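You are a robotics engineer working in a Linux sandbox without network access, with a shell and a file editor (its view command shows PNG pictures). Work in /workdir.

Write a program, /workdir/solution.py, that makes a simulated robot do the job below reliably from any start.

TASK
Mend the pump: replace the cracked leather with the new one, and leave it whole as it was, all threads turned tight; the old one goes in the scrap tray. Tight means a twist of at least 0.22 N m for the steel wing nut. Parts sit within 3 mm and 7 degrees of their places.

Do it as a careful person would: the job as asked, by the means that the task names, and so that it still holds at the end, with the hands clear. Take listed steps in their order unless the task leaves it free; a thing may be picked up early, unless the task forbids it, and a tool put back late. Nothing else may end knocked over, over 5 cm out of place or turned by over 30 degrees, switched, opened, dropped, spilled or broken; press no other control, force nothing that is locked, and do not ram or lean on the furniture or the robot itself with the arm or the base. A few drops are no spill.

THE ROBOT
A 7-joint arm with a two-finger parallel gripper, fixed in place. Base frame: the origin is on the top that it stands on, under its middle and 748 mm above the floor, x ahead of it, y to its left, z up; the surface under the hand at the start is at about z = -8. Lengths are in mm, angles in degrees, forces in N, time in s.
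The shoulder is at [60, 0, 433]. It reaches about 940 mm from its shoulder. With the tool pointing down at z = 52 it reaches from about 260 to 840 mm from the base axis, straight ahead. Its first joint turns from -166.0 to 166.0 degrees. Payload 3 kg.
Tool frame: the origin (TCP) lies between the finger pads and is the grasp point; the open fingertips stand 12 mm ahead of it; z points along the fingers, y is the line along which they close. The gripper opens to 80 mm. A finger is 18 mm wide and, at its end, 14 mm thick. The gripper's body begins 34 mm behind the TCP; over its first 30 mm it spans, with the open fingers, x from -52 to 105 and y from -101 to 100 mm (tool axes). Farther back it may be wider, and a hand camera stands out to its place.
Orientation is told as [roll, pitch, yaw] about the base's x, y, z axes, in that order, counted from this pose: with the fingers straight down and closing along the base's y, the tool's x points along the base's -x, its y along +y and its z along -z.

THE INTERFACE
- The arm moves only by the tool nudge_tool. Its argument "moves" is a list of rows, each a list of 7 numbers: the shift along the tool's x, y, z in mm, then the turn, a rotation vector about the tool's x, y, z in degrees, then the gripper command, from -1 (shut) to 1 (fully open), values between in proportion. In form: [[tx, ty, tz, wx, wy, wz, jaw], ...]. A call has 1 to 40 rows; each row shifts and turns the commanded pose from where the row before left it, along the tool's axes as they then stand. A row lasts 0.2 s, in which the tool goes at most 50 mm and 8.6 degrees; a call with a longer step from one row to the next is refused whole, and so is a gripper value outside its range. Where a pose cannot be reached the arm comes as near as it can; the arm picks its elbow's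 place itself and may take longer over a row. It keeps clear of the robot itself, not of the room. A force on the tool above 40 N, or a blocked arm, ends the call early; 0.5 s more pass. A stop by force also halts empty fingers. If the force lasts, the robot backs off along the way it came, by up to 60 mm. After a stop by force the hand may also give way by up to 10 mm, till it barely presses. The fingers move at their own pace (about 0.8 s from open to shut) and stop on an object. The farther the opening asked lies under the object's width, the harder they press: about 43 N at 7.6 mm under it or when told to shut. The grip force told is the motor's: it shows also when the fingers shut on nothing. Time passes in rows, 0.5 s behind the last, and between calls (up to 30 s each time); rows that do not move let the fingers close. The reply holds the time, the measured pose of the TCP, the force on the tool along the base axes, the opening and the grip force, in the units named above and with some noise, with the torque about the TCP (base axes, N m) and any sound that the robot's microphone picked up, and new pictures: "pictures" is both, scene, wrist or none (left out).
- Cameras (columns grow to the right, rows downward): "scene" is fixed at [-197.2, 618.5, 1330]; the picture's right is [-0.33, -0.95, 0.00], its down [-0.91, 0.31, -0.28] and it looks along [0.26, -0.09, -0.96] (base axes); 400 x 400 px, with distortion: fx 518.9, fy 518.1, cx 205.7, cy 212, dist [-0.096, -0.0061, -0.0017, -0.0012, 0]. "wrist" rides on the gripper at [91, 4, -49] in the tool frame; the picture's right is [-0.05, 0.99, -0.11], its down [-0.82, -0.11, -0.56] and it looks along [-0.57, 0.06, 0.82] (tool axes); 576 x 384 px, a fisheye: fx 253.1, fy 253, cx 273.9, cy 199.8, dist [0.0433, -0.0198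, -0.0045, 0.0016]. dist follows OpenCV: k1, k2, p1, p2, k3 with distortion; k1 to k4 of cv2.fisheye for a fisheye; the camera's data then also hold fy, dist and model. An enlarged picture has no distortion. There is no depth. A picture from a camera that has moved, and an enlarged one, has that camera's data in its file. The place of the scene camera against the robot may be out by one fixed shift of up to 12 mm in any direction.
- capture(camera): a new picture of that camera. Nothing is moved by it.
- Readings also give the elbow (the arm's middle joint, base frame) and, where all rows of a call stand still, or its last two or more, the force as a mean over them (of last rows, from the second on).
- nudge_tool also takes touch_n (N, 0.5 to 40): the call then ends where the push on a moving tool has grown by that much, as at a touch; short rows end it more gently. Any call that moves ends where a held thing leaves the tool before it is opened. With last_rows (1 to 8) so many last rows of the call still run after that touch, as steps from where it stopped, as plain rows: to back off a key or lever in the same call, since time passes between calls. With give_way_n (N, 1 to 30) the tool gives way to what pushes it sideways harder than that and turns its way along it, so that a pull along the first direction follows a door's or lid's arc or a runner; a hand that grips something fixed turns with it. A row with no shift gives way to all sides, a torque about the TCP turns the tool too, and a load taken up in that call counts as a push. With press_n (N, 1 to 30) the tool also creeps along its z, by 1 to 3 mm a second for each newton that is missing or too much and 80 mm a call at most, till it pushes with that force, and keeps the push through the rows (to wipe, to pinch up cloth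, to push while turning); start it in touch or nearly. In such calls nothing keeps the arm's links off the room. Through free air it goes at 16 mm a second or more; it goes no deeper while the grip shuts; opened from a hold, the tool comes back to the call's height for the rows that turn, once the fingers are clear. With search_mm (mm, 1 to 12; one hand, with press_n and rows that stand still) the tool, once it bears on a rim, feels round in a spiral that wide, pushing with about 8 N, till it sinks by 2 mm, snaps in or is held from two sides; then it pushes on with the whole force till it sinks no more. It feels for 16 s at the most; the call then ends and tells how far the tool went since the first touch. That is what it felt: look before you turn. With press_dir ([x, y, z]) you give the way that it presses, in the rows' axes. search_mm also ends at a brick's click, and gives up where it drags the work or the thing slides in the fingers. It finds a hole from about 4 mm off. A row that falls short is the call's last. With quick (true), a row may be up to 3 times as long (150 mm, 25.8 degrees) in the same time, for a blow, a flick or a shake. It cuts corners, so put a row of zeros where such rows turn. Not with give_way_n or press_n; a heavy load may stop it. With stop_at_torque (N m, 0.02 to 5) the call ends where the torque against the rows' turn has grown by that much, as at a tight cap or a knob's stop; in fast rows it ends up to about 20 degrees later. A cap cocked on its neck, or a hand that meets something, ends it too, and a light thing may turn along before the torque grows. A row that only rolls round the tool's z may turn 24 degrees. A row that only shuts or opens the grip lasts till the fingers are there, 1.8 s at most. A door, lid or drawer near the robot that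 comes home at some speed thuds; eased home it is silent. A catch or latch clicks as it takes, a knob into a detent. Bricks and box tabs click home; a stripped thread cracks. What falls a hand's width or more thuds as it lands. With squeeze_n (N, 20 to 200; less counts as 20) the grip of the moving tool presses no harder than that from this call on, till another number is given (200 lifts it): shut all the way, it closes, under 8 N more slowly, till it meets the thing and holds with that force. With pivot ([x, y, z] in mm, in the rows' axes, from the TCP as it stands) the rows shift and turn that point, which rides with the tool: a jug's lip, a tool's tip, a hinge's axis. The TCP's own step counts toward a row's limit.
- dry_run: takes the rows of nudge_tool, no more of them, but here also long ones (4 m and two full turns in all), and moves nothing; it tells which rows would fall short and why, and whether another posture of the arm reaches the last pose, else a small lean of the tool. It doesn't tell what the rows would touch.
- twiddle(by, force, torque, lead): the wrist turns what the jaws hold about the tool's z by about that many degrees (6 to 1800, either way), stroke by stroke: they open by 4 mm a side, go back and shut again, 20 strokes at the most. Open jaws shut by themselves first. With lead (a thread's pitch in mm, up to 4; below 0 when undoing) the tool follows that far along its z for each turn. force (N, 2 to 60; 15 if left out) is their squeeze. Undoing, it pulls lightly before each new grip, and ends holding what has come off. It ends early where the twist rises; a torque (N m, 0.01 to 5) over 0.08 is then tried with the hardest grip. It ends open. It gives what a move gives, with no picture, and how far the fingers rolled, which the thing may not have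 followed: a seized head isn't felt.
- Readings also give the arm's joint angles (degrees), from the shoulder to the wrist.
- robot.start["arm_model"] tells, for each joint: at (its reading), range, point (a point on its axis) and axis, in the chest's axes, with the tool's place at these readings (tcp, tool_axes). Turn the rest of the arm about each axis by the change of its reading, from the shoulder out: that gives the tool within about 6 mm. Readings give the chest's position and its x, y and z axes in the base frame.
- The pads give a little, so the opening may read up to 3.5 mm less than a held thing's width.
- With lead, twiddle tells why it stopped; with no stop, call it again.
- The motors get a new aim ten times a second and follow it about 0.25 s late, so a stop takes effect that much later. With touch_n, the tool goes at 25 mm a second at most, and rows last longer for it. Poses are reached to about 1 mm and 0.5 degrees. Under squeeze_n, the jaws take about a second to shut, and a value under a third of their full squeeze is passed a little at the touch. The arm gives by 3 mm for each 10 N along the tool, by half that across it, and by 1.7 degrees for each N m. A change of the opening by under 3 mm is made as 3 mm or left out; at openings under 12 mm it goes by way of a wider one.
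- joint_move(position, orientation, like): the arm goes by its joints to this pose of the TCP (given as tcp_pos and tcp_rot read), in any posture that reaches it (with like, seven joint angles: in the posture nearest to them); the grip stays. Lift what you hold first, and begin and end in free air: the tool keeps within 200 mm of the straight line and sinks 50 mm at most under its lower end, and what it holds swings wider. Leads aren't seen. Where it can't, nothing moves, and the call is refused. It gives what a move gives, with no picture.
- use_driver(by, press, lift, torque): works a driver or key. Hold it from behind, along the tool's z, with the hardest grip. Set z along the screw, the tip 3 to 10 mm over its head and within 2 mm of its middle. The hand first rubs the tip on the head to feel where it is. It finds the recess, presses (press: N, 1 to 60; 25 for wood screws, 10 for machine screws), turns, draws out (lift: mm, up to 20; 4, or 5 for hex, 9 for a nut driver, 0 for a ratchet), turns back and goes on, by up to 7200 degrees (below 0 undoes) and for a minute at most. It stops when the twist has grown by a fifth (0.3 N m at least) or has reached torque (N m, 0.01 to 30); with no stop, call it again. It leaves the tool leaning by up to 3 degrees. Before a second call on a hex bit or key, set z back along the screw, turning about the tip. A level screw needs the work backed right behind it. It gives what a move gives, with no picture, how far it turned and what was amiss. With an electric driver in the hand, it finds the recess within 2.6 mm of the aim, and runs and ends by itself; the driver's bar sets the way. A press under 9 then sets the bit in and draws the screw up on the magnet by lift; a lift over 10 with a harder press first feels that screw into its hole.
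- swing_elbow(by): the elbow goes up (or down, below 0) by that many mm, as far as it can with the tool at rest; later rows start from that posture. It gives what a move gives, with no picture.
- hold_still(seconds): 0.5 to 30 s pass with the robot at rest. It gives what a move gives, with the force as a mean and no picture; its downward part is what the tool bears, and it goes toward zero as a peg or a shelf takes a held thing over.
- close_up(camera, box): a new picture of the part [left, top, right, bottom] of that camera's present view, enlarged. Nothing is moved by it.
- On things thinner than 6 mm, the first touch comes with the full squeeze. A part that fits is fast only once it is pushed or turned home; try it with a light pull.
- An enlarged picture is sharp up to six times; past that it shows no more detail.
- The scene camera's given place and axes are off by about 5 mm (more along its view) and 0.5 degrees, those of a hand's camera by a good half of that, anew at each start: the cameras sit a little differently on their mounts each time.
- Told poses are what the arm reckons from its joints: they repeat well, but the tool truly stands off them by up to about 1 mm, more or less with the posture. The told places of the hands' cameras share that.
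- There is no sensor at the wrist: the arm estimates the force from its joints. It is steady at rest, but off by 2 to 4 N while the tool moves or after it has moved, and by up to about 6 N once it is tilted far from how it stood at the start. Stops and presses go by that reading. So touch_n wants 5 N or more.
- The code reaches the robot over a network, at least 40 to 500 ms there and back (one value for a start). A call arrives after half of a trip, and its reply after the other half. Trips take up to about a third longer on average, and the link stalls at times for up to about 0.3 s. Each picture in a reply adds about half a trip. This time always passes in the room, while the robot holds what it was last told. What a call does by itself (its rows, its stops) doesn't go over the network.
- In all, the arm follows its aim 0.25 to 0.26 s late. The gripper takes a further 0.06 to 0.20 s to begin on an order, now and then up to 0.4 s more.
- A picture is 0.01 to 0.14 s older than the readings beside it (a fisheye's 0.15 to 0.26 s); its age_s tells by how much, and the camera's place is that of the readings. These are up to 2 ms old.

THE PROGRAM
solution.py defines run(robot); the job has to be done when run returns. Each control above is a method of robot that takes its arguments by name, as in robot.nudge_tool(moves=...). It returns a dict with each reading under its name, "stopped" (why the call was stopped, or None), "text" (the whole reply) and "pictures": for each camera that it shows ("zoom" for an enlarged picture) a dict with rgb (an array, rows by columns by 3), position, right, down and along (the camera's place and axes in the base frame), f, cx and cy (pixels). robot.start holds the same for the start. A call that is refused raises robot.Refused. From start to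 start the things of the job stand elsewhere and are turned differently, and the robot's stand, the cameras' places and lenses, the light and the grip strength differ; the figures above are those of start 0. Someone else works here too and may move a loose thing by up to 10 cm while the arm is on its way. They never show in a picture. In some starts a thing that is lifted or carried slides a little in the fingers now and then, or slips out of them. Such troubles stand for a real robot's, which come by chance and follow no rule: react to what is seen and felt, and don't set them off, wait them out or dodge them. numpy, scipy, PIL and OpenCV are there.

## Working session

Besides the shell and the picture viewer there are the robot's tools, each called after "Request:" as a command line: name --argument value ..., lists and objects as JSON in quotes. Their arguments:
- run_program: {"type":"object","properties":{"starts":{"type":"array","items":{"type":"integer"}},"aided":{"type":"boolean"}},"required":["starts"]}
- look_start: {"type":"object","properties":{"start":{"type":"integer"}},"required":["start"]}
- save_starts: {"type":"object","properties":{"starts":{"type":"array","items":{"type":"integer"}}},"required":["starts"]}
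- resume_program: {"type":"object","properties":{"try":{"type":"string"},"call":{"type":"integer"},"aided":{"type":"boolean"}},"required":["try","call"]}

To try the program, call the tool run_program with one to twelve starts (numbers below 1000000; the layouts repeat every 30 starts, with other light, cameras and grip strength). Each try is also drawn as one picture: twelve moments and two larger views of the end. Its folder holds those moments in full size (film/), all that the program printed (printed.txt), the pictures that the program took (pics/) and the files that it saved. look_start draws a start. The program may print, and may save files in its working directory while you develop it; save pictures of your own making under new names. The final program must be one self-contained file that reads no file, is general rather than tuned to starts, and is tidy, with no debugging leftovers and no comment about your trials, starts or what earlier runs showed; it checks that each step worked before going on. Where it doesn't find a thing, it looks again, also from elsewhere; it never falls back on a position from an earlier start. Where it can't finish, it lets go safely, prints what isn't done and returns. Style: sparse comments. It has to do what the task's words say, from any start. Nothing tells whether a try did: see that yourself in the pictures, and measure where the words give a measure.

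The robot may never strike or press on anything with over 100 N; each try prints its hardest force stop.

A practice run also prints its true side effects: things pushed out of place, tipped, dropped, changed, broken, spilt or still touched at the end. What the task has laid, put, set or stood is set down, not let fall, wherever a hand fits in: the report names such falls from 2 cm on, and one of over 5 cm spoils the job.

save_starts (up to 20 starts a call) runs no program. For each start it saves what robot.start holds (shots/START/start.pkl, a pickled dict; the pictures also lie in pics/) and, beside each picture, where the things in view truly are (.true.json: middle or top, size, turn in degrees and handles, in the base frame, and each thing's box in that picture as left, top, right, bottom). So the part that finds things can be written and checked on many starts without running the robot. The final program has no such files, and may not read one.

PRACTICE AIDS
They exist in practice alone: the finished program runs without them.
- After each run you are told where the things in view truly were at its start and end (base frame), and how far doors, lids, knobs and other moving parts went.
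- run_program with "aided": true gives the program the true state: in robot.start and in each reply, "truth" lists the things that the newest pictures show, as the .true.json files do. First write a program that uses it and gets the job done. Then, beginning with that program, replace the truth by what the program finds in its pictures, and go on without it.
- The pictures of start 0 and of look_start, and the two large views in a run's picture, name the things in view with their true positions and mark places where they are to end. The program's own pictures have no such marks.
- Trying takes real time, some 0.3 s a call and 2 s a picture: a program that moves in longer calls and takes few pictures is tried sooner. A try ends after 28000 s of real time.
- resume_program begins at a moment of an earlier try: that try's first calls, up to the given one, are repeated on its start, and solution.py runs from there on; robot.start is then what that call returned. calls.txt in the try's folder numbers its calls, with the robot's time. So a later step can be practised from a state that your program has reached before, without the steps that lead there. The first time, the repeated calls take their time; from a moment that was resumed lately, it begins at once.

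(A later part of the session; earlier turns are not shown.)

```bash
cd /workdir && cat src/90_job.py
```

```text
# ---------------------------------------------------------------- the job

class Repair(Handler):
    PITCH, BACKLASH, TRIES = 1.28, 36.0, 6

    def __init__(self, robot):
        super().__init__(robot)
        self.lookouts = itertools.cycle((None, 70, 0, -70))
        self.threads = {}
        self.lost = []

    def sight_pump(self):
        """The pump's rough pose; when asked again, the wrist camera helps, from another place each time."""
        arm, bearing = self.arm, next(self.lookouts)
        views = [self.eyes.scene()]
        arm.set_jaws(40)
        arm.move(Pose(at_height(arm.aim.p, max(arm.aim.p[2], 340)), arm.aim.R))
        if bearing is not None:
            self.go(Pose(at_height(arm.shoulder + rz(bearing) @ [380, 0, 0], 420), hand_axes(bearing)))
            views = [self.eyes.scene(), self.picture()]
        points, places = table_grid(SLAB_TOP), []
        for view in views:
            tones, seen = view.plan(points, [(STAND, ORIGIN)])
            places += [p for p in blobs(points, tones[..., 2] - tones[..., 0], seen, 150) if 300 < norm(p) < 720][:6]
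        poses = [Pose(at_height(p, -5), rz(yaw), s) for p in places for yaw in range(0, 180, 6) for s in (0.96, 1.04)]
        return search(views, PUMP, poses, grid_of(68, 4), 3.5)[0][1]

    def find_pump(self):
        """Measures the pump from all sides, and the wrist camera's mount with it; gives the wide pictures taken."""
        arm, eyes, bench = self.arm, self.eyes, self.bench
        pose = self.sight_pump()
        middle, wide, close = pose([0, 0, 90]), [], []
        for side in (-90, 0, 90, 180):
            self.go(eyes.vantage(middle, arm.bearing(middle) + side, 300))
            wide.append(self.picture())
            close.append(eyes.wrist(pose(PUMP.probes), 25))
        fingers = eyes.find_mount()
        for view in close:
            view.camera = view.told @ eyes.mount
        spread = [5, 5, 5, 0.05, 0.05, 2, 0.03]
        poses = [Pose(pose.p, rz(pose.yaw + yaw), s) for yaw in range(-4, 5, 2) for s in np.linspace(0.93, 1.07, 6)]
        pump = locate(close, PUMP, poses, grid_of(27, 2.5, 6, 3), 2, spread, tries=3)
        if pump.support < self.KNOWN * bench.foot.sharp:
            raise Trouble("the pump is not to be found")
        for side in (-90, 90):
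            self.go(Pose(pump.pose([0, 0, KNOB_TOP]) + 32 * UP, hand_axes(arm.bearing(middle) + 45 - side)))
            close.append(eyes.wrist(pump.pose(PUMP.probes)))
        mount = Guess(None, eyes.mount, wide + close + fingers.views, [2, 2, 2, 0.3, 0.3, 0.3, 0])
        fit([pump, fingers], [2, 2, 1.5, 1, 1], mount=mount)
        sides = [pump.pose, pump.pose.moved(spin=180 * UP)]
        pump = Guess(PUMP, search(close, PIPES, sides, grid_of(0, 1), 0.8, [(PUMP, pump.pose)])[0][1], close, spread)
        fit([pump, fingers], [1, 0.7, 0.5, 0.4], mount=mount)
        eyes.mount = mount.pose
        bench.foot.set(pump.pose)
        for thing in (bench.old, bench.barrel, bench.head, *bench.nuts):
            thing.set(bench.seat(thing), bench.foot)
        return wide

    def find_things(self, views):
        """Places the leaflet, the new leather and the tray; gives those that the pictures leave in doubt."""
        bench, pump = self.bench, self.bench.foot.pose
        bench.table, others = TableMap(views, pump.p), [(PUMP, pump)]
        poses = [Pose(pump.p + pump.R @ [x, y, 0], rz(pump.yaw + yaw))
                 for x in (-180, -60, 60, 180) for y in (200, 310) for yaw in range(-44, 45, 4)]
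        leaflet = locate(views, LEAFLET, poses, grid_of(84, 7), 6, [10, 10, 0, 0, 0, 4, 0], others)
        places = [p for p in bench.table.things(125) if 150 < norm(p - pump.p) < 520][:len(views) + 1]
        poses = [Pose(p + 9 * UP, pump.R, pump.s) for p in places]
        leather = locate(views, LEATHER, poses, grid_of(50, 2), 2, [3, 3, 1, 0, 0, 0, 0], others)
        places += [pump.p + pump.R @ [-220, y, 0] for y in (-100, 0, 100)]
        poses = [Pose(p, rz(yaw)) for p in places if norm(p - leather.pose.p) > 110 for yaw in range(0, 180, 8)]
        pose = search(views[::2], TRAY, poses, grid_of(60, 4), 3.5, others)[0][1]
        poses = [pose.moved(spin=UP * (side + yaw)) for side in (0, 90) for yaw in (-3, 0, 3)]
        bench.tray.shape = max((tray_shape(x, y) for x in (62, 65.5, 69) for y in (52.5, 55.5, 58.5)),
                               key=lambda shape: search(views, shape, poses, grid_of(9, 1.5), 1.8, others)[0][0])
        tray = locate(views, bench.tray.shape, poses, grid_of(9, 1.5), 1.8, [3, 3, 0, 0, 0, 3, 0.02], others)
        found = {bench.leaflet: leaflet, bench.new: leather, bench.tray: tray}
        for thing, guess in found.items():
            thing.set(guess.pose)
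        return [thing for thing in (bench.new, bench.tray) if found[thing].support < 0.28]

    def survey(self):
        views = self.find_pump()
        for side in (1, -1, 0):
            missing = self.find_things(views)
            if not missing:
                return
            for turned in (0, 120) if side else ():
                self.visit(self.bench.foot.pose([side * 240, -40, 0]), 360, turned)
                views.append(self.picture())
        raise Trouble(f"the {missing[0].name} is not to be found")

    def stroke(self, nut, most, spin, torque):
        """Turns a nut as far as the wrist goes, the open fingers against its wings; gives how far and if it is free."""
        arm, pose, way = self.arm, nut.pose, np.sign(most)
        last = arm.bearing(pose.p) - arm.mid_twist + way * 120
        room = 90 + (way * (last - pose.yaw) - 90) % 180
        low = max(self.bench.foot.pose([0, 0, KNOB_TOP])[2] - 31, pose([0, 0, 11.6])[2] + 13.5)
        start = Pose(at_height(pose.p, low), hand_axes(last - way * room))
        over = Pose(pose([0, 0, 22]) + 15 * UP, start.R)
        if norm(arm.aim.p - over.p) > 5:
            self.go(Pose(over.p, hand_axes(hand_yaw(arm.aim))))
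        arm.roll(arm.wrist_twist(arm.aim) - arm.wrist_twist(over))
        if not arm.move(start, touch_n=8):
            arm.move(over)
            raise Trouble(f"the fingers do not get between the wings of the {nut.name}")
        free = (arm.roll(way * min(room, abs(most) + self.BACKLASH), spin, stop_at_torque=torque)
                or arm.roll(way * 20, 2, stop_at_torque=torque))
        turned = way * max(0, abs(arm.wrist_twist(start) - arm.wrist_twist(arm.pose)) - self.BACKLASH)
        nut.offset = nut.offset.moved(UP * self.PITCH * turned / 360, UP * turned)
        eased = hand_axes(hand_yaw(arm.pose) - way * 16)
        if not arm.move(Pose(start.p, eased), Pose(over.p, eased)):
            arm.move(Pose(over.p, eased))
        return turned, free

    def turn_nut(self, nut, angle, spin=22.0, torque=0.45):
        """Turns a nut counter-clockwise by that angle, stroke by stroke; False if it stops short."""
        way, free = np.sign(angle), True
        while free and way * angle > 6:
            turned, free = self.stroke(nut, angle, spin, torque)
            angle -= turned
        return free

    def see_in_pump(self, thing, **options):
        foot_views, views = self.look_twice(self.bench.foot, thing)
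        self.confirm(self.bench.foot, foot_views, turns=range(-6, 7, 2))
        self.confirm(thing, views, reach=4, rise=4, **options)
        return views

    def see_nut(self, nut):
        """Looks at a nut on its stud; gives by how many degrees it is undone."""
        self.arm.set_jaws(30)
        self.go(Pose(self.bench.seat(nut).p + 70 * UP, hand_axes(hand_yaw(self.arm.aim))))
        self.arm.set_jaws(20 * nut.pose.s, squeeze_n=20)
        self.see_in_pump(nut, turns=range(-90, 90, 8))
        self.bench.seats[nut].p[:2] = nut.offset.p[:2]
        return 360 * (nut.offset.p[2] - NUT_SEAT) / self.PITCH

    def undo(self, nut):
        """Spins a nut part of the way, then goes on slowly and tries after each turn whether it lifts off."""
        self.rise()
        for _ in range(8):
            undone = self.see_nut(nut)
            if undone < 900:
                if self.turn_nut(nut, 30, 5, 1.4):
                    self.turn_nut(nut, 1130 - undone + wrap(undone - nut.offset.yaw + 30, 180))
                continue
            if not self.turn_nut(nut, 360 + wrap(20 - nut.offset.yaw, 180), 7):
                self.turn_nut(nut, -min(50, (nut.offset.yaw - 20) % 180), 5)
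            height, self.threads[nut] = nut.pose.p[2], nut.pose.p[2] - self.bench.seat(nut).p[2]
            self.rise()
            self.take(nut)
            if self.lift(4, 6) and self.lift(8, 8):
                return
            self.let_go(height, self.bench.foot)
        raise Trouble(f"the {nut.name} does not come off")

    def run_down(self, nut):
        """Turns a nut nearly down to the head: tightened before the other is there, it would tip the head."""
        for _ in range(8):
            left = self.see_nut(nut)
            if left < 250:
                return
            if left > 600:
                self.turn_nut(nut, -min(900, left - 400))
            else:
                self.turn_nut(nut, 130 - left, 7)
        raise Trouble(f"the {nut.name} does not run down its thread")

    def tighten(self, nut):
        self.rise()
        self.see_nut(nut)
        if self.turn_nut(nut, -720, 5) or abs(self.see_nut(nut)) > 400:
            raise Trouble(f"the {nut.name} does not get tight")

    def fetch(self, thing, target=None):
        """Takes a thing up, straight in the hand; where that can't be, it is first stood where there is room."""
        for _ in range(4):
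            self.rise()
            if not thing.carrier:
                self.visit(thing.middle, 250)
                view = self.look(thing, 15)
                self.confirm(thing, [view], reach=12)
            known = thing is not self.bench.new or self.see_cut(self.look(thing) if thing.carrier else view)
            grasp = known and self.plan_grasp(thing, target)
            height, carrier, stood = thing.pose.p[2], thing.carrier, thing.pose.tilt < 8
            self.take(thing, grasp)
            if not self.lift(self.bench.depth(thing) + 6 if carrier else 25 * (self.arm.aim.tilt < 175) + 5, 15):
                self.let_go(height, carrier)
                raise Trouble(f"the {thing.name} is stuck")
            if grasp and stood and self.arm.aim.tilt > 175:
                return
            self.park()
        raise Trouble(f"the hand finds no grip on the {thing.name}")

    def see_cut(self, *views):
        """Finds which way round the new leather lies; False if the pictures don't show it."""
        leather = self.bench.new
        pose = turn_by_cut(views, leather.pose) if leather.pose.tilt < 40 else None
        leather.set(pose or leather.pose, leather.carrier)
        return pose is not None

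    def take_off(self, thing):
        if thing.carrier and thing.shape is NUT:
            self.undo(thing)
        else:
            self.fetch(thing)
        self.park()

    def scrap(self, thing):
        tray = self.bench.tray
        self.fetch(thing)
        self.go(self.lifted_clear(Pose(tray.pose.p + 110 * UP, self.arm.aim.R)))
        self.confirm(tray, [self.picture()], reach=105, turns=range(-40, 41, 5))
        self.set_down(thing.resting(tray.pose([0, 0, 4]), upright(thing.pose.R)))

    def fit_part(self, thing):
        bench = self.bench
        self.fetch(thing, bench.seat(thing))
        self.insert()
        views = self.see_in_pump(thing)
        if thing is bench.new:
            self.see_cut(*views)
        off = bench.seat(thing).inverse() @ thing.pose
        if norm(off.p) > 2.5 or (abs(off.yaw) > 5 and thing is not bench.barrel):
            raise Trouble(f"the {thing.name} does not sit right")

    def fit_nut(self, nut):
        """Puts a nut on its stud, with the camera on the outer side, where the knob hides nothing."""
        self.fetch(nut)
        seat, foot = self.bench.seat(nut), self.bench.foot.pose
        twist = self.arm.wrist_twist(Pose(seat.p, hand_axes(heading(foot.p - seat.p))))
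        yaw = heading(foot.p - seat.p) + twist - np.clip(twist, -145, 145)
        self.bench.seats[nut].R = rz(yaw - hand_yaw(self.arm.pose) + nut.pose.yaw - foot.yaw)
        self.insert(self.threads[nut])

    def steps(self):
        bench = self.bench
        first, second = bench.nuts
        work = [*[("take off", self.take_off, thing) for thing in (first, second, bench.head, bench.barrel)],
                ("scrap", self.scrap, bench.old),
                *[("fit", self.fit_part, thing) for thing in (bench.new, bench.barrel, bench.head)],
                ("put on", self.fit_nut, first), ("run down", self.run_down, first),
                ("put on", self.fit_nut, second), ("run down", self.run_down, second),
                ("tighten", self.tighten, second), ("tighten", self.tighten, first), ("check", self.tighten, second)]
        return [("find the pump, the new leather and the tray", self.survey),
                *[(f"{verb} the {thing.name}", functools.partial(action, thing)) for verb, action, thing in work],
                ("take the hand away", self.rise)]

    def recover(self):
        """Empties the hand and finds what is lost, so that a step can begin again."""
        self.feel_load()
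        self.rise()
        if self.load:
            self.park()
        while self.lost:
            self.seek(self.lost[0])
            self.lost.pop(0)

    def attempt(self, step):
        for count in range(self.TRIES):
            try:
                if count:
                    self.recover()
                return step()
            except (Trouble, self.arm.robot.Refused) as trouble:
                if isinstance(trouble, Lost) and trouble.thing not in self.lost:
                    self.lost.append(trouble.thing)
                if count == self.TRIES - 1:
                    raise

    def stand_down(self):
        """Puts down what the hand holds, where it is if there is no better place, and takes the hand away."""
            if self.load:
                self.park()
            if self.load:
                self.lower(self.load.resting(at_height(self.load.middle, self.bench.level), self.load.pose.R))
                self.let_go(self.load.pose.p[2])
            self.rise()


def run(robot):
    repair = Repair(robot)
    steps = repair.steps()
    for done, (_, step) in enumerate(steps):
        try:
            repair.attempt(step)
        except Exception as trouble:
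            repair.stand_down()
            print(f"Stopped: {trouble}. Not done: {'; '.join(name for name, _ in steps[done:])}.")
            return
    print("The pump is mended: new leather in, both wing nuts tight, the cracked leather in the scrap tray.")
```

```bash
cd /workdir && cat src/40_view.py src/50_fit.py src/70_eyes.py
```

```text
# ---------------------------------------------------------------- pictures

class View:
    """A picture with its camera; mount is how the true camera sits against the told one."""

    def __init__(self, picture, mount=None):
        self.data = picture
        self.rgb = np.asarray(picture["rgb"])
        self.size = np.array(self.rgb.shape[1::-1])
        self.focal = np.array([picture["f"], picture.get("fy", picture["f"])])
        self.centre = np.array([picture["cx"], picture["cy"]])
        axes = np.array([picture["right"], picture["down"], picture["along"]], float).T
        self.told = Pose(picture["position"], Rotation.from_matrix(axes).as_matrix())
        self.camera = self.told @ mount if mount else self.told
        self.tool = None
        self.blockers = []
        self.tone = cv2.GaussianBlur(np.log(self.rgb.astype(np.float32) + 20), (0, 0), 1.0)
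        self._edge_maps = {}

    def project(self, points, camera=None):
        camera = camera or self.camera
        q = (np.asarray(points) - camera.p) @ camera.R
        xy, z = q[..., :2], q[..., 2:]
        model, k = self.data.get("model"), self.data.get("dist")
        if model == "fisheye":
            r = np.linalg.norm(xy, axis=-1, keepdims=True) + 1e-9
            t = np.arctan2(r, z)
            flat = xy * t / r * np.polyval([k[3], k[2], k[1], k[0], 1], np.minimum(t * t, 2.5))
        else:
            flat = xy / np.maximum(z, 1e-3)
            if model == "radial":
                r2 = np.minimum(np.sum(flat ** 2, -1, keepdims=True), 1.5)
                skew = np.array([k[3], k[2]])
                flat = flat * (np.polyval([k[4], k[1], k[0], 1], r2) + 2 * (flat.clip(-2, 2) @ skew)[..., None]) + r2 * skew
        return flat * self.focal + self.centre

    def shows(self, pixels, margin=3):
        inside = np.all((pixels >= margin) & (pixels <= self.size - 1 - margin), -1)
        if self.data.get("model") == "fisheye":
            inside &= np.linalg.norm(pixels - self.centre, axis=-1) < 1.11 * self.focal[0]
        return inside

    def pixels_per_mm(self, point):
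        across = unit(np.cross(point - self.camera.p, self.camera.R[:, 1]))
        return norm(self.project(point + across) - self.project(point))

    def sample(self, pixels, image=None):
        pixels = np.asarray(pixels, np.float32)
        grid = pixels.reshape(len(pixels), -1, 2)
        values = cv2.remap(self.tone if image is None else image, grid, None, cv2.INTER_LINEAR,
                           borderMode=cv2.BORDER_REPLICATE)
        return values.reshape(*pixels.shape[:-1], -1)

    def outline(self, shape, pose, others=(), most=100000):
        """Visible edge points of a shape: their indices, pixels and normals in the picture."""
        index = shape.visible(pose, self.camera.p, [*others, *self.blockers], most)
        pixels = self.project(pose(shape.points[index]))
        run = self.project(pose(shape.points[index] + 0.2 * shape.ways[index])) - pixels
        return index, pixels, unit(run[:, ::-1] * [1, -1])

    def nearest_edges(self, pixels, normals, reach):
        """Along each normal, the way to the likeliest edge and how distinct that is (0 to 1)."""
        steps = np.arange(-int(2 * reach) - 3, int(2 * reach) + 4)
        line = pixels[:, None] + steps[None, :, None] * normals[:, None]
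        aside = (normals[:, ::-1] * [1, -1])[:, None]
        strips = [self.sample(line + k * aside) for k in (-2, 0, 2)]
        profile = sum(strips) / 3
        slope = np.linalg.norm(profile[:, 2:] - profile[:, :-2], axis=2) / 2
        skew = np.linalg.norm(strips[2] - strips[0], axis=2)[:, 2:-2] / 4
        left, mid, right = slope[:, :-2], slope[:, 1:-1], slope[:, 2:]
        peak = (mid > left) & (mid >= right) & (skew < 0.5 * mid)
        place = steps[2:-2] + (0.5 * (left - right) / np.minimum(left - 2 * mid + right, -1e-9)).clip(-0.5, 0.5)
        clear = peak * mid ** 2 / (mid ** 2 + (0.012 + 2.5 * np.percentile(slope, 30)) ** 2)
        best = np.argmax(clear ** 2 * np.exp(-0.5 * (place / reach) ** 2), 1)
        rows = np.arange(len(pixels))
        return place[rows, best], clear[rows, best]

    def edge_maps(self, slack):
        """For eight directions, how near each pixel lies to such an edge; slack is in pixels."""
        level = int(np.clip(np.round(3 * np.log2(slack)), 0, 12))
        if level not in self._edge_maps:
            slack = 2 ** (level / 3)
            zoom = min(1.0, 2.2 / slack)
            tone = cv2.resize(self.tone, None, fx=zoom, fy=zoom, interpolation=cv2.INTER_AREA)
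            gx, gy = (cv2.Sobel(tone, -1, *order, scale=1 / 8) for order in ((1, 0), (0, 1)))
            along, across = np.sum(gx * gx - gy * gy, 2), 2 * np.sum(gx * gy, 2)
            power, angle = np.hypot(along, across), np.arctan2(across, along) / 2
            grid = np.dstack(np.meshgrid(np.arange(tone.shape[1]), np.arange(tone.shape[0])))
            normal = np.dstack([np.cos(angle), np.sin(angle)])
            crest = np.all([power >= self.sample(grid + side * normal, power)[..., 0] for side in (-1, 1)], 0)
            clear = crest * power / (power + (0.015 + 2.5 * np.sqrt(np.percentile(power, 35))) ** 2)
            maps = []
            for way in np.arange(8) * np.pi / 8:
                edges = (clear * np.cos(angle - way) ** 16).astype(np.float32)
                near = np.minimum(cv2.GaussianBlur(edges, (0, 0), slack * zoom) * 2.5 * slack * zoom, 1)
                maps.append(np.pad(near - cv2.GaussianBlur(near, (0, 0), 4 * slack * zoom), 1))
            self._edge_maps[level] = np.array(maps), zoom
        return self._edge_maps[level]

    def plan(self, points, others=()):
        """The tones seen at a grid of points, and which of them are in sight."""
        pixels = self.project(points)
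        seen = self.shows(pixels) & (unit(points - self.camera.p) @ self.camera.R[:, 2] > 0.3)
        for shape, place in [*others, *self.blockers]:
            seen[seen] = ~shape.hides(place, points[seen], self.camera.p, -3)
        return self.sample(pixels), seen


# ---------------------------------------------------------------- finding shapes in pictures

def grid_of(reach, step, rise=0.0, rise_step=None):
    """Shifts that fill a disc, or a drum if they also rise."""
    def ticks(extent, gap):
        return gap * np.arange(-int(extent / gap), int(extent / gap) + 1)

    shifts = np.array(list(itertools.product(ticks(reach, step), ticks(reach, step), ticks(rise, rise_step or step))))
    return shifts[np.hypot(shifts[:, 0], shifts[:, 1]) <= reach + step / 2].astype(float)


def search(views, shape, poses, shifts, slack, others=()):
    """Each pose at the shift where its edges best meet the pictures', as (score, pose), the best first."""
    found = []
    for pose in poses:
        scores, count = np.zeros(len(shifts)), 15
        for view in views:
            maps, zoom = view.edge_maps(slack * view.pixels_per_mm(pose(shape.middle)))
            index, _, normals = view.outline(shape, pose, others, most=220)
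            ways = np.round(np.arctan2(normals[:, 1], normals[:, 0]) * 8 / np.pi).astype(int) % 8
            pixels = (view.project(pose(shape.points[index]) + shifts[:, None]) + 0.5) * zoom + 1
            columns, rows = pixels.clip(0, np.array(maps.shape[:0:-1]) - 1).astype(int).transpose(2, 0, 1)
            scores += maps[ways, rows, columns].sum(1)
            count += len(index)
        found.append((scores.max() / count, pose.moved(shifts[scores.argmax()])))
    return sorted(found, key=lambda hit: -hit[0])


class Guess:
    """A pose under refinement. spread: how far shift, turn and scale may be off, in the axes of frame."""

    def __init__(self, shape, pose, views, spread, frame=None):
        self.shape, self.first, self.views, self.spread = shape, pose, views, np.array(spread, float) + 1e-5
        self.frame = frame or Pose(pose.p)
        self.change = np.zeros(7)
        self.support = 0.0

    @property
    def pose(self):
        change = Pose(self.change[:3], turn(self.change[3:6]), 1 + self.change[6])
        return self.frame @ change @ self.frame.inverse() @ self.first

    def match(self, view, reach, others):
        """Edge points, the gradient of their pixels across the edge, their misfit in mm and its weight."""
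        pose = self.pose
        index, pixels, normals = view.outline(self.shape, pose, others, most=900)
        shown = view.shows(pixels, 5)
        if shown.sum() < 6:
            return None
        points, pixels, normals = pose(self.shape.points[index[shown]]), pixels[shown], normals[shown]
        gradient = np.stack([np.sum(normals * (view.project(points + step) - pixels), 1) * 10
                             for step in 0.1 * np.eye(3)], 1)
        scale = np.linalg.norm(gradient, axis=1) + 1e-9
        reach = np.clip(reach * np.median(scale), 1, 25)
        misfit, clear = view.nearest_edges(pixels, normals, reach)
        noise = np.hypot(0.7, 0.17 * scale)
        weight = clear / (1 + (misfit / (0.7 * reach)) ** 2) / (3 * noise)
        return points, gradient, misfit, weight, clear / (1 + (misfit / (1.8 * noise)) ** 4)


def motion_rows(points, gradient, frame):
    lever = points - frame.p
    return np.hstack([gradient @ frame.R, np.radians(np.cross(lever, gradient)) @ frame.R,
                      np.sum(lever * gradient, 1, keepdims=True)])


def fit(guesses, reaches, others=(), mount=None):
    """Pulls the guesses' edges onto the pictures', and with them the guess of the camera's mount if given."""
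    unknowns = [*guesses, mount] if mount else guesses
    stiffness = np.concatenate([guess.spread for guess in unknowns]) ** -2
    for reach in reaches:
        normal = np.diag(stiffness)
        pull = -stiffness * np.concatenate([guess.change for guess in unknowns])
        for i, guess in enumerate(guesses):
            around = [*others, *[(other.shape, other.pose) for other in guesses if other is not guess]]
            agreement = [np.zeros(8)]
            for view in guess.views:
                matched = guess.match(view, reach, around)
                if matched:
                    points, gradient, misfit, weight, agrees = matched
                    rows = np.zeros((len(points), len(pull)))
                    rows[:, 7 * i:7 * i + 7] = motion_rows(points, gradient, guess.frame)
                    if mount:
                        rows[:, -7:] = -motion_rows(points, gradient, view.camera)
                    rows *= weight[:, None]
                    normal += rows.T @ rows
                    pull += rows.T @ (weight * misfit)
                    agreement.append(agrees)
            guess.support = float(np.concatenate(agreement).mean())
        for guess, step in zip(unknowns, np.linalg.solve(normal, pull).reshape(-1, 7)):
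            guess.change += step
        for view in mount.views if mount else ():
            view.camera = view.told @ mount.pose


def locate(views, shape, poses, shifts, slack, spread, others=(), frame=None, tries=2):
    """Searches for a shape and refines the likeliest hits; gives the guess that the pictures support best."""
    guesses = [Guess(shape, pose, views, spread, frame)
               for _, pose in search(views, shape, poses, shifts, slack, others)[:tries]]
    for guess in guesses:
        fit([guess], np.maximum(slack * np.array([1.5, 1.5, 1, 1, 0.6, 0.4, 0.3]), 0.35), others)
    return max(guesses, key=lambda guess: guess.support)


def table_grid(z):
    x, y = np.meshgrid(np.arange(-450, 950, CELL), np.arange(-950, 950, CELL))
    return np.dstack([x, y, np.full_like(x, z)])


def blobs(points, values, seen, size):
    """The grid's points where the values stand out over a patch of that size, the plainest first."""
    def mean(width):
        cover = cv2.GaussianBlur(seen.astype(np.float32), (0, 0), width / CELL)
        return cv2.GaussianBlur((values * seen).astype(np.float32), (0, 0), width / CELL) / (cover + 1e-3), cover

    (inner, cover), (outer, _) = mean(0.25 * size), mean(0.8 * size)
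    contrast = (inner - outer) * cover
    peaks = (contrast == cv2.dilate(contrast, np.ones((9, 9)))) & (contrast > 0.01)
    peaks &= np.hypot(points[..., 0], points[..., 1]) < 900
    return points[peaks][np.argsort(-contrast[peaks])]


class TableMap:
    """How unlike bare table each cell looks, in the view that shows it most like it."""

    def __init__(self, views, centre):
        self.points = table_grid(centre[2])
        near = np.linalg.norm(self.points - centre, axis=2) < 330
        self.odd = np.full(near.shape, np.inf)
        for view in views:
            tones, seen = view.plan(self.points)
            if (seen & near).sum() > 1500:
                tones = np.log(np.exp(tones) - 15)
                some = tones[seen & near][::23]
                alike = self.difference(some[:, None] - some) < 0.1
                wood = np.median(some[alike[alike.sum(1).argmax()]], 0)
                self.odd[seen] = np.minimum(self.odd, self.difference(tones - wood))[seen]
        self.seen = np.isfinite(self.odd)
        self.odd = np.minimum(self.odd, 0.4).astype(np.float32)
        bare = cv2.medianBlur(self.odd, 3) < 0.17
        self.room = CELL * cv2.distanceTransform(bare.astype(np.uint8), cv2.DIST_L2, 5)

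    @staticmethod
    def difference(tones):
        light = tones.mean(-1, keepdims=True)
        return np.linalg.norm(tones - light, axis=-1) + 0.1 * np.abs(light[..., 0])

    def covers(self, point):
        """Whether the point lies on the table, as bare table close by shows."""
        return bool(np.any(self.room[np.linalg.norm(self.points - point, axis=2) < 110] > 30))

    def things(self, size):
        return blobs(self.points, self.odd, self.seen, size)


def turn_by_cut(views, pose):
    """The leather's pose turned so that the gap in its ring-shaped cut lies toward its y; None if that is hidden."""
    angles, radii = np.radians(np.arange(360)), np.arange(12.75, 19, 0.25)[:, None]
    ring = pose(np.dstack(np.broadcast_arrays(radii * np.cos(angles), radii * np.sin(angles), 4.0)))
    evidence = np.zeros(360)
    for view in views:
        tones, seen = view.plan(ring, [(WEIGHT, pose)])
        light, seen = tones.mean(2), seen[len(radii) // 2]
        line = (np.minimum(light[:-12], light[12:]) - light[6:-6]).max(0)
        if seen.sum() > 150 and np.median(line[seen]) > 0.05:
            evidence += seen * (np.clip(line / np.median(line[seen]), 0, 0.7) - 0.35)
    gap = uniform_filter1d(evidence, 58, mode="wrap")
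    return pose.moved(spin=pose.R[:, 2] * wrap(gap.argmin() - 90)) if gap.min() < -0.04 else None


# ---------------------------------------------------------------- the cameras

class Eyes:
    def __init__(self, robot, arm):
        self.robot, self.arm = robot, arm
        self.lens = View(robot.start["pictures"]["wrist"])
        self.bracket = arm.pose.inverse() @ self.lens.told
        self.mount = ORIGIN

    def scene(self):
        return View(self.robot.capture(camera="scene")["pictures"]["scene"])

    def box_round(self, points, margin):
        """The part of the wrist camera's view whose enlargement shows the points with that margin."""
        camera = self.arm.pose @ self.bracket @ self.mount
        points = camera.inverse()(points)
        flat = (points[:, :2] / points[:, 2:].clip(20)).clip(-0.9, 0.9)
        half = np.clip(np.ptp(flat, axis=0).max() / 2 + margin / max(points[:, 2].mean(), 20), 0.17, 0.9)
        middle = ((flat.min(0) + flat.max(0)) / 2).clip(half - 1, 1 - half)
        corners = self.lens.project(box_ring(*(middle[:, None] + [-half, half]), 1.0), ORIGIN)
        return np.sort(corners, 0)[1:3].clip(0, self.lens.size).ravel().astype(int).tolist()

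    def wrist(self, points=None, margin=0.0):
        """The wrist camera's whole picture, or an enlarged one of these points."""
        if points is None:
            picture = self.robot.capture(camera="wrist")["pictures"]["wrist"]
        else:
            picture = self.robot.close_up(camera="wrist", box=self.box_round(points, margin))["pictures"]["zoom"]
        view = View(picture, self.mount)
        view.tool = view.told @ self.bracket.inverse()
        view.blockers = [(HAND, view.tool), (finger_shape(self.arm.opening), view.tool)]
        return view

    def vantage(self, point, yaw, distance, slant=28.0, lean=0.0):
        """The tool's pose that has the point that far from the wrist camera, slant degrees off the fingers' way."""
        R = hand_axes(yaw, lean)
        return Pose(point - R @ (self.bracket.p + turn([0, -slant, 0]) @ UP * distance), R)

    def find_mount(self):
        """Places the wrist camera by the fingers that it sees; gives them for later fits of the mount."""
        view = self.wrist(self.arm.pose([[0, 0, -3]]), self.arm.opening / 2 + 30)
        shape, _ = view.blockers.pop()
        seen = search([view], shape, [view.tool], grid_of(10, 0.8, 9), 0.7)[0][1]
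        view.camera = view.camera.moved(view.tool.p - seen.p)
        mount = Guess(None, view.told.inverse() @ view.camera, [view], [2, 2, 2, 0.3, 0.3, 0.3, 0])
        fingers = Guess(shape, view.tool, [view], [0.1, 0.05, 0.1, 0.1, 0.1, 0.1, 0.002], view.tool)
        fit([fingers], [1, 1, 0.7, 0.5, 0.4], mount=mount)
        self.mount = mount.pose
        return fingers
```

```bash
cd /workdir && cat dev/spy.py lg.sh build.sh dev/ed.py dev/show.py dev/off.py; ls runs | tail -15; df -h . | tail -1
```

```text
import pickle,time,traceback
np.set_printoptions(precision=1,suppress=True,linewidth=200)
LOG=open('log.txt','w');REC=[];DEPTH=[0]
def L(*a): print(' '*DEPTH[0]+' '.join(str(x) for x in a),file=LOG);LOG.flush()
class Spy:
    def __init__(s,r): s.r=r;s.start=r.start;s.Refused=r.Refused;s.n=0;s.truth=r.start.get('truth') or [];s.t0=time.time();s.clock=0
    def __getattr__(s,name):
        f=getattr(s.r,name)
        def call(**k):
            s.n+=1
            try:r=f(**k)
            except s.Refused as e: L('#',s.n,name,'REFUSED',str(e)[:200]);raise
            for p in (r.get('pictures') or {}).values():p['n']=s.n;s.truth=r.get('truth') or []
            if 'tcp_pos' in r:
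                s.clock=r['clock']
                ex=['touch' if "row's line" in l else l[:220] for l in r['text'].split('\n') if not l.startswith(('clock','tcp_','force:','wrist_torque','opening','grip_force','joint angles','elbow','chest','joints allow','stops so far','mean force'))]
                L('#',s.n,name[:5],len(k.get('moves',[])),{a:b for a,b in k.items() if a not in('moves','position','orientation','like')} or '','t',r['clock'],r['tcp_pos'],r['tcp_rot'],'F',r['force'],'Tz',r['wrist_torque'][2],'o',r['opening'],'g',r['grip_force'],*ex)
            elif name=='dry_run' and 'short' in r['text']:L('#',s.n,'dry',r['text'][:150].replace('\n',' '))
            return r
        return call
NAMES={id(FOOT):'hand pump foot',id(PUMP):'hand pump foot',id(BARREL):'brass pump barrel',id(HEAD):'blue pump head',id(NUT):'steel wing nut',id(LEATHER):'leather',id(PINCHED_LEATHER):'leather',id(TRAY):'scrap',id(LEAFLET):'leaflet'}
SH={id(v):k for k,v in list(globals().items()) if isinstance(v,Shape)}
def err(shape,pose):
    m=pose((FOOT if shape is PUMP else shape).middle)
    c=[t for t in SPY.truth if NAMES.get(id(shape),'scrap') in t['name']]
    if not c:return 'at %s yaw %.0f'%(m,pose.yaw)
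    t=min(c,key=lambda t:norm(m-t.get('centre',t.get('top'))))
    return 'err %s yaw %.1f tilt %.1f/%s'%(m-t.get('centre',t.get('top')),wrap(pose.yaw-t['yaw'],180 if shape in(NUT,TRAY) else 360),pose.tilt,t.get('tilt'))
P3=lambda p:p and (p.p,p.R,p.s)
_locate=locate
def locate(views,shape,poses,shifts,slack,spread,others=(),frame=None,**k):
    t=time.process_time();g=_locate(views,shape,poses,shifts,slack,spread,others,frame,**k)
    L('LOC',len(REC),SH.get(id(shape),'TRAY'),'held %s'%frame.inverse()(g.pose.p) if frame else 'moved %s'%(g.pose.p-poses[0].p),[v.data.get('n') for v in views],'sup %.2f'%g.support,err(shape,g.pose),'cpu %.1f'%(time.process_time()-t))
    REC.append(dict(views=[({a:b for a,b in v.data.items() if a!='rgb'},P3(v.camera),P3(v.tool)) for v in views],o=JOB.arm.opening,blockers=[[(SH.get(id(s),'TRAY'),P3(p)) for s,p in v.blockers[2:]] for v in views],shape=SH.get(id(shape),'TRAY'),poses=[P3(p) for p in poses],shifts=shifts.astype(np.float32),slack=slack,spread=spread,others=[(SH.get(id(s),'TRAY'),P3(p)) for s,p in others],frame=P3(frame),pose=P3(g.pose),support=g.support,truth=SPY.truth))
    return g
def traced(cls,name):
    f=cls.__dict__[name]
    def g(self,*a,**k):
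        L('>',name,*[x.name if isinstance(x,Thing) else round(x,1) for x in a if isinstance(x,(Thing,int,float))]);DEPTH[0]+=1
        try:
            r=f(self,*a,**k)
            if isinstance(r,(bool,float,tuple,np.bool_)):L('=',r)
            return r
        except Exception as e:
            if not hasattr(e,'told'):
                e.told=1;L('!!',type(e).__name__,e)
                if not isinstance(e,Trouble):L(traceback.format_exc())
            raise
        finally:DEPTH[0]-=1
    setattr(cls,name,g)
for c in(Looker,Handler,Repair):
    for n,f in list(c.__dict__.items()):
        if type(f).__name__=='function' and n not in('__init__','lifted_clear','picture','measure','look_twice','steps','attempt','draw_back','see_in_pump','route','can_go','go','look','hover','tool_for','feel_load','grasps','spot','confirm','stroke'):traced(c,n)
_init=Looker.__init__
def init(self,robot):
    global JOB
    JOB=self;_init(self,robot)
Looker.__init__=init
_run=run
def run(robot):
    global SPY
    SPY=Spy(robot)
    try:_run(SPY)
    except Exception as e:
        L(traceback.format_exc());print(type(e).__name__,*[getattr(x,'name',x) for x in e.args])
    L('END real %.0f cpu %.0f clock %.0f calls %d'%(time.time()-SPY.t0,time.process_time(),SPY.clock,SPY.n))
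    pickle.dump(REC,open('rec.pkl','wb'))
#!/bin/bash
# lg.sh RUN FROM_PATTERN [N] [filter]
sed -n "/$2/,\$p" /workdir/runs/$1/log.txt | grep -E "${4:-.}" | head -${3:-60} | sed -E "s/^ +//; s/nudge //; s/, /,/g; s/'//g; s/ cpu [0-9.]+//; s/(\.[0-9]{2})[0-9]+/\1/g; s/ +/ /g; s/; the commanded pose is now the measured one//; s/the torque grew by the amount asked/TORQUE/" | cut -c1-${5:-190}
#!/bin/bash
cd /workdir; cat src/*.py "$@" > /tmp/sol.py && python3 -m py_compile /tmp/sol.py && cp /tmp/sol.py solution.py && (cd /tmp && python3 -c "import sol" ) && wc solution.py
def sub(f,a,b):
    f='/workdir/src/'+f;t=open(f).read();assert t.count(a)==1,(f,a,t.count(a));open(f,'w').write(t.replace(a,b))
def cut(f,a,b,new):
    f='/workdir/src/'+f;t=open(f).read();assert t.count(a)==1,(f,a,t.count(a));i=t.index(a);j=t.index(b,i+1) if b else len(t);open(f,'w').write(t[:i]+new+t[j:])
from dv import *
ims=[]
for a in sys.argv[1:]:
    run,I=a.split(':');R,get=rec(run)
    for i in I.split(','):
        x=get(int(i.split('.')[0]));v=x.views[int(i.split('.')[1]) if '.' in i else -1]
        ims.append(draw(v,[(x.shape,x.pose)]+[o for o in x.others if 0],text='%s %s %.2f'%(run,i,x.support)) if 0 else None)
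        v.blockers=v.blockers+x.others
        ims[-1]=draw(v,[(x.shape,x.pose)],text='%s %s %.2f'%(run,i,x.support))
save(ims,3,k=.75)
from dv import *
class Fake:
    Refused=KeyError
    def __init__(s,n): s.start=pickle.load(open(f'/workdir/shots/{n}/start.pkl','rb'))
    def dry_run(s,moves): return {'text':''}
def world(n):
    J=Repair(Fake(n));T=truth(n);b=J.bench
    br=T['brass pump barrel'];f=T['hand pump foot'];s=f['size'][0]/180;z=f['foot_top_z'][0]
    b.foot.set(Pose([*br['centre'][:2],z],rz(f['yaw']),s))
    l=T['new leather'];b.new.set(Pose([*l['centre'][:2],l['foot_top_z'][0]],rz(l['yaw']),s))
    return J,T
if __name__=='__main__':
    for n in range(30):
        try:J,T=world(n)
        except Exception as e: print(n,repr(e));continue
        b=J.bench;t=b.new;out=[]
        fingers=finger_shape(round(J.open_width(t)))
        for lean in (0,12,22,30):
            best=None
            for a in range(0,360,6):
                R=hand_axes(a,lean);tool=Pose(t.pose([0,0,t.pinch-lean/25])-6*R[:,2],R)
                if abs(J.arm.wrist_twist(tool))>155:continue
                c=(b.clearance(J.wrist,tool,[(STAND,ORIGIN)],30) if 0 else STAND.distance(ORIGIN,tool(J.wrist.probes),30),b.clearance(J.wrist,tool,b.around(t),25),b.clearance(fingers,tool,b.around(t),8),a)
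                if best is None or c[0]>best[0]:best=c
            out.append('%d: st %.0f body %.0f tip %.0f a%d'%(lean,*best))
        print(n,t.pose.p,'r%.0f'%J.arm.radius(t.pose.p),'direct',len(J.grasps(t,t.pose,b.seat(t))),' | '.join(out))
026_start6
026_start7
026_start8
027_start0
027_start10
027_start11
027_start12
027_start13
027_start14
027_start15
027_start16
027_start17
027_start24
027_start29
027_start7
/dev/vda        252G  3.0G   79G   4% /
```

Request:
run_program --starts '[10,16]' --aided true

```text
start 10: the program ran to its end; ended at 1202 s after 728 calls; force stops 1, the hardest at 40 N; side effects: none; picture: runs/028_start10/film.png
truly, at the start (base frame, mm): hand pump foot middle [297.0, 414.0, 65.0], turned -133.0 degrees; new leather middle [29.0, 236.0, 14.0], turned -134.0 degrees; brass pump barrel middle [287.0, 423.0, 75.0], turned -133.0 degrees; blue pump head middle [274.0, 435.0, 136.0], turned -133.0 degrees; steel wing nut middle [324.0, 463.0, 133.0], turned -133.0 degrees; steel wing nut middle [249.0, 383.0, 133.0], turned -133.0 degrees; scrap top [416.0, 558.0, -1.0], turned -128.0 degrees; hand pump leaflet middle [404.0, 202.0, 128.0], turned -137.0 degrees
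truly, at the end (base frame, mm): hand pump foot middle [296.0, 414.0, 65.0], turned -133.0 degrees; new leather middle [286.0, 423.0, 44.0], turned -135.0 degrees; brass pump barrel middle [287.0, 424.0, 75.0], turned -133.0 degrees; blue pump head middle [275.0, 436.0, 136.0], turned -134.0 degrees; steel wing nut middle [324.0, 463.0, 132.0], turned 91.0 degrees; steel wing nut middle [249.0, 383.0, 133.0], turned 119.0 degrees; cracked leather middle [416.0, 558.0, 10.0], turned -132.0 degrees; scrap top [416.0, 558.0, -1.0], turned -128.0 degrees; scrap tray middle [416.0, 558.0, 10.0], turned -128.0 degrees; hand pump leaflet middle [404.0, 202.0, 128.0], turned -137.0 degrees
The pump is mended: new leather in, both wing nuts tight, the cracked leather in the scrap tray.

start 16: the program ran to its end; ended at 1470 s after 875 calls; force stops 0; side effects: none; picture: runs/028_start16/film.png
truly, at the start (base frame, mm): hand pump foot middle [182.0, 495.0, 63.0], turned -121.0 degrees; new leather middle [-35.0, 253.0, 12.0], turned -123.0 degrees; brass pump barrel middle [170.0, 502.0, 73.0], turned -121.0 degrees; blue pump head middle [155.0, 511.0, 136.0], turned -121.0 degrees; steel wing nut middle [200.0, 550.0, 133.0], turned -121.0 degrees; steel wing nut middle [141.0, 454.0, 133.0], turned -121.0 degrees; scrap top [300.0, 664.0, -4.0], turned -118.0 degrees; hand pump leaflet middle [347.0, 309.0, 124.0], turned -141.0 degrees; spares board middle [-35.0, 253.0, -4.0], turned -123.0 degrees
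truly, at the end (base frame, mm): hand pump foot middle [182.0, 495.0, 63.0], turned -121.0 degrees; brass pump barrel middle [170.0, 503.0, 73.0], turned -121.0 degrees; blue pump head middle [155.0, 512.0, 136.0], turned -121.0 degrees; steel wing nut middle [200.0, 550.0, 132.0], turned 178.0 degrees; steel wing nut middle [141.0, 454.0, 133.0], turned -127.0 degrees; cracked leather middle [299.0, 663.0, 6.0], turned -121.0 degrees; scrap top [300.0, 664.0, -4.0], turned -118.0 degrees; scrap tray middle [300.0, 664.0, 6.0], turned -118.0 degrees; hand pump leaflet middle [347.0, 309.0, 124.0], turned -141.0 degrees
The pump is mended: new leather in, both wing nuts tight, the cracked leather in the scrap tray.
```

View /workdir/runs/028_start10/film.png

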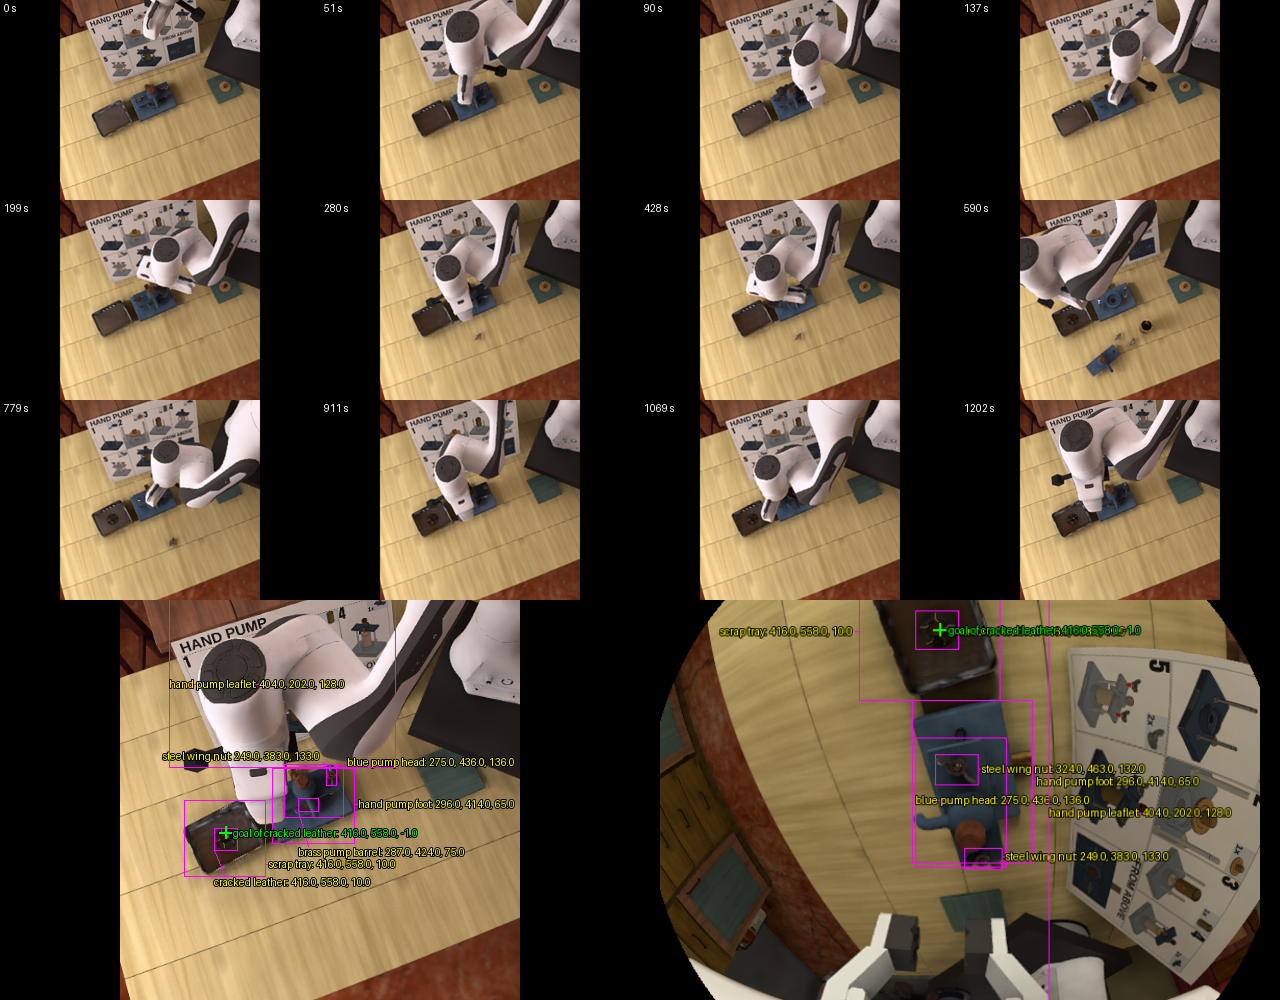

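```bash
cd /workdir; cp -r src /tmp/src_028; for s in 10 16; do echo == $s; grep -nE '!!|END|REFUSED|force on|stopped|left the tool' runs/028_start$s/log.txt | cut -c1-260 | head -30; done
```

```text
== 10
518:  # 391 nudge 5 {'press_n': 5, 'search_mm': 3.5} t 660.3 [284.9, 422.9, 55.0] [0.1, 0.3, 89.5] F [1.1, 0.7, -2.7] Tz 0.08 o 14.4 g 33.3 the tool went since the first touch: [-2.4, 0.3, -4.9] stopped in row 5: it sank and bears again, or is held from two si
520:   # 392 nudge 1  t 661.2 [284.9, 422.9, 55.2] [0.0, 0.3, 89.5] F [0.7, 1.6, -1.0] Tz 0.05 o 27.6 g 0.1 stopped in row 1: the force on the tool passed its limit at 40 N (the readings are from after the stop); the commanded pose is now the measured one
858:  # 665 nudge 40 {'stop_at_torque': 0.45} t 1097.2 [323.8, 464.2, 147.1] [-0.1, 0.2, 67.3] F [1.0, 1.0, -0.9] Tz 0.03 o 19.2 g 0.2 stopped in row 29: the torque grew by the amount asked; the commanded pose is now the measured one
859:  # 666 nudge 11 {'stop_at_torque': 0.45} t 1099.7 [324.1, 464.5, 147.0] [0.1, 0.2, 54.6] F [-0.1, 0.5, -0.4] Tz 0.2 o 28.3 g 1.6 stopped in row 8: the torque grew by the amount asked; the commanded pose is now the measured one
889:  # 692 nudge 40 {'stop_at_torque': 0.45} t 1151.6 [249.3, 383.4, 148.0] [0.0, -0.3, 91.2] F [1.4, 0.7, -0.5] Tz 0.23 o 17.0 g 11.5 stopped in row 24: the torque grew by the amount asked; the commanded pose is now the measured one
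890:  # 693 nudge 11 {'stop_at_torque': 0.45} t 1154.9 [249.2, 383.7, 147.9] [0.0, -0.2, 81.4] F [-0.1, 2.0, -0.2] Tz 0.43 o 17.3 g 12.7 stopped in row 7: the torque grew by the amount asked; the commanded pose is now the measured one
917:  # 716 nudge 22 {'stop_at_torque': 0.45} t 1186.4 [324.2, 464.2, 147.1] [-0.2, 0.0, 47.6] F [0.4, 1.4, 0.0] Tz 0.72 o 21.4 g 16.6 stopped in row 11: the torque grew by the amount asked; the commanded pose is now the measured one
918:  # 717 nudge 11 {'stop_at_torque': 0.45} t 1187.7 [324.2, 464.3, 147.0] [0.0, 0.0, 46.3] F [1.3, 1.1, -2.2] Tz 0.73 o 21.4 g 16.9 stopped in row 3: the torque grew by the amount asked; the commanded pose is now the measured one
919:  # 718 nudge 3  t 1189.0 [324.5, 462.7, 147.9] [0.0, 0.1, 60.3] F [0.9, 0.8, 0.2] Tz 0.06 o 19.0 g 0.0 stopped in row 3: the held thing left the tool; the commanded pose is now the measured one
932:END real 1435 cpu 59 clock 1202 calls 728
== 16
198:   # 173 nudge 25 {'stop_at_torque': 0.45} t 321.9 [141.4, 453.5, 155.4] [-0.3, -0.1, 121.0] F [-0.8, 1.8, -0.9] Tz -0.4 o 19.5 g 0.0 stopped in row 8: the torque grew by the amount asked; the commanded pose is now the measured one
273:   # 228 nudge 10 {'stop_at_torque': 0.45} t 417.9 [199.9, 550.1, 147.9] [0.2, 0.0, 121.5] F [0.2, 0.3, -1.5] Tz -0.2 o 19.4 g 0.0 stopped in row 5: the torque grew by the amount asked; the commanded pose is now the measured one
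278:   # 233 nudge 7 {'stop_at_torque': 0.45} t 425.2 [200.1, 549.7, 148.8] [0.0, 0.3, 160.7] F [0.1, 0.7, -1.2] Tz -0.24 o 19.4 g 0.2 stopped in row 4: the torque grew by the amount asked; the commanded pose is now the measured one
439:   # 371 nudge 24 {'stop_at_torque': 0.45} t 671.2 [199.9, 550.3, 154.6] [0.3, 0.0, -175.4] F [-0.4, 1.2, -0.1] Tz -0.26 o 19.2 g 0.0 stopped in row 17: the torque grew by the amount asked; the commanded pose is now the measured one
1026:  # 811 nudge 40 {'stop_at_torque': 0.45} t 1370.3 [199.8, 550.3, 146.9] [0.0, 0.1, 146.4] F [0.9, 1.1, -1.4] Tz 0.1 o 17.8 g 11.0 stopped in row 16: the torque grew by the amount asked; the commanded pose is now the measured one
1027:  # 812 nudge 11 {'stop_at_torque': 0.45} t 1373.1 [199.6, 550.4, 146.9] [0.0, 0.2, 137.5] F [1.0, 0.4, -2.1] Tz 0.19 o 18.5 g 13.2 stopped in row 7: the torque grew by the amount asked; the commanded pose is now the measured one
1053:  # 834 nudge 40 {'stop_at_torque': 0.45} t 1411.9 [141.2, 453.9, 147.6] [-0.1, 0.2, 48.7] F [1.0, -0.7, -0.5] Tz 0.13 o 17.9 g 9.1 stopped in row 40: the torque grew by the amount asked; the commanded pose is now the measured one
1058:  # 839 nudge 40 {'stop_at_torque': 0.45} t 1424.7 [141.3, 453.9, 147.2] [0.0, -0.2, -162.2] F [-0.4, 0.6, -0.7] Tz -0.29 o 19.6 g 0.1 stopped in row 11: the torque grew by the amount asked; the commanded pose is now the measured one
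1059:  # 840 nudge 11 {'stop_at_torque': 0.45} t 1426.5 [141.1, 453.7, 147.0] [0.0, -0.2, -169.4] F [0.1, -0.3, 0.5] Tz 0.15 o 20.4 g 15.4 stopped in row 6: the torque grew by the amount asked; the commanded pose is now the measured one
1060:  # 841 nudge 3  t 1427.4 [141.0, 453.4, 147.2] [0.1, 0.0, -153.8] F [0.4, 0.0, -3.3] Tz 0.19 o 12.7 g 9.7 stopped in row 3: the held thing left the tool; the commanded pose is now the measured one
1086:  # 863 nudge 36 {'stop_at_torque': 0.45} t 1455.9 [199.3, 550.4, 146.7] [0.0, -0.2, 135.5] F [1.3, 0.9, 0.0] Tz 0.34 o 20.7 g 16.9 stopped in row 11: the torque grew by the amount asked; the commanded pose is now the measured one
1087:  # 864 nudge 11 {'stop_at_torque': 0.45} t 1457.0 [199.0, 550.5, 146.6] [-0.3, 0.0, 134.6] F [0.7, 0.5, -0.5] Tz 0.41 o 20.7 g 15.1 stopped in row 3: the torque grew by the amount asked; the commanded pose is now the measured one
1088:  # 865 nudge 3  t 1458.0 [200.1, 550.2, 147.5] [0.1, 0.2, 149.3] F [0.2, 0.4, -0.2] Tz -0.26 o 14.7 g 0.0 stopped in row 3: the held thing left the tool; the commanded pose is now the measured one
1101:END real 1826 cpu 63 clock 1470 calls 875
```

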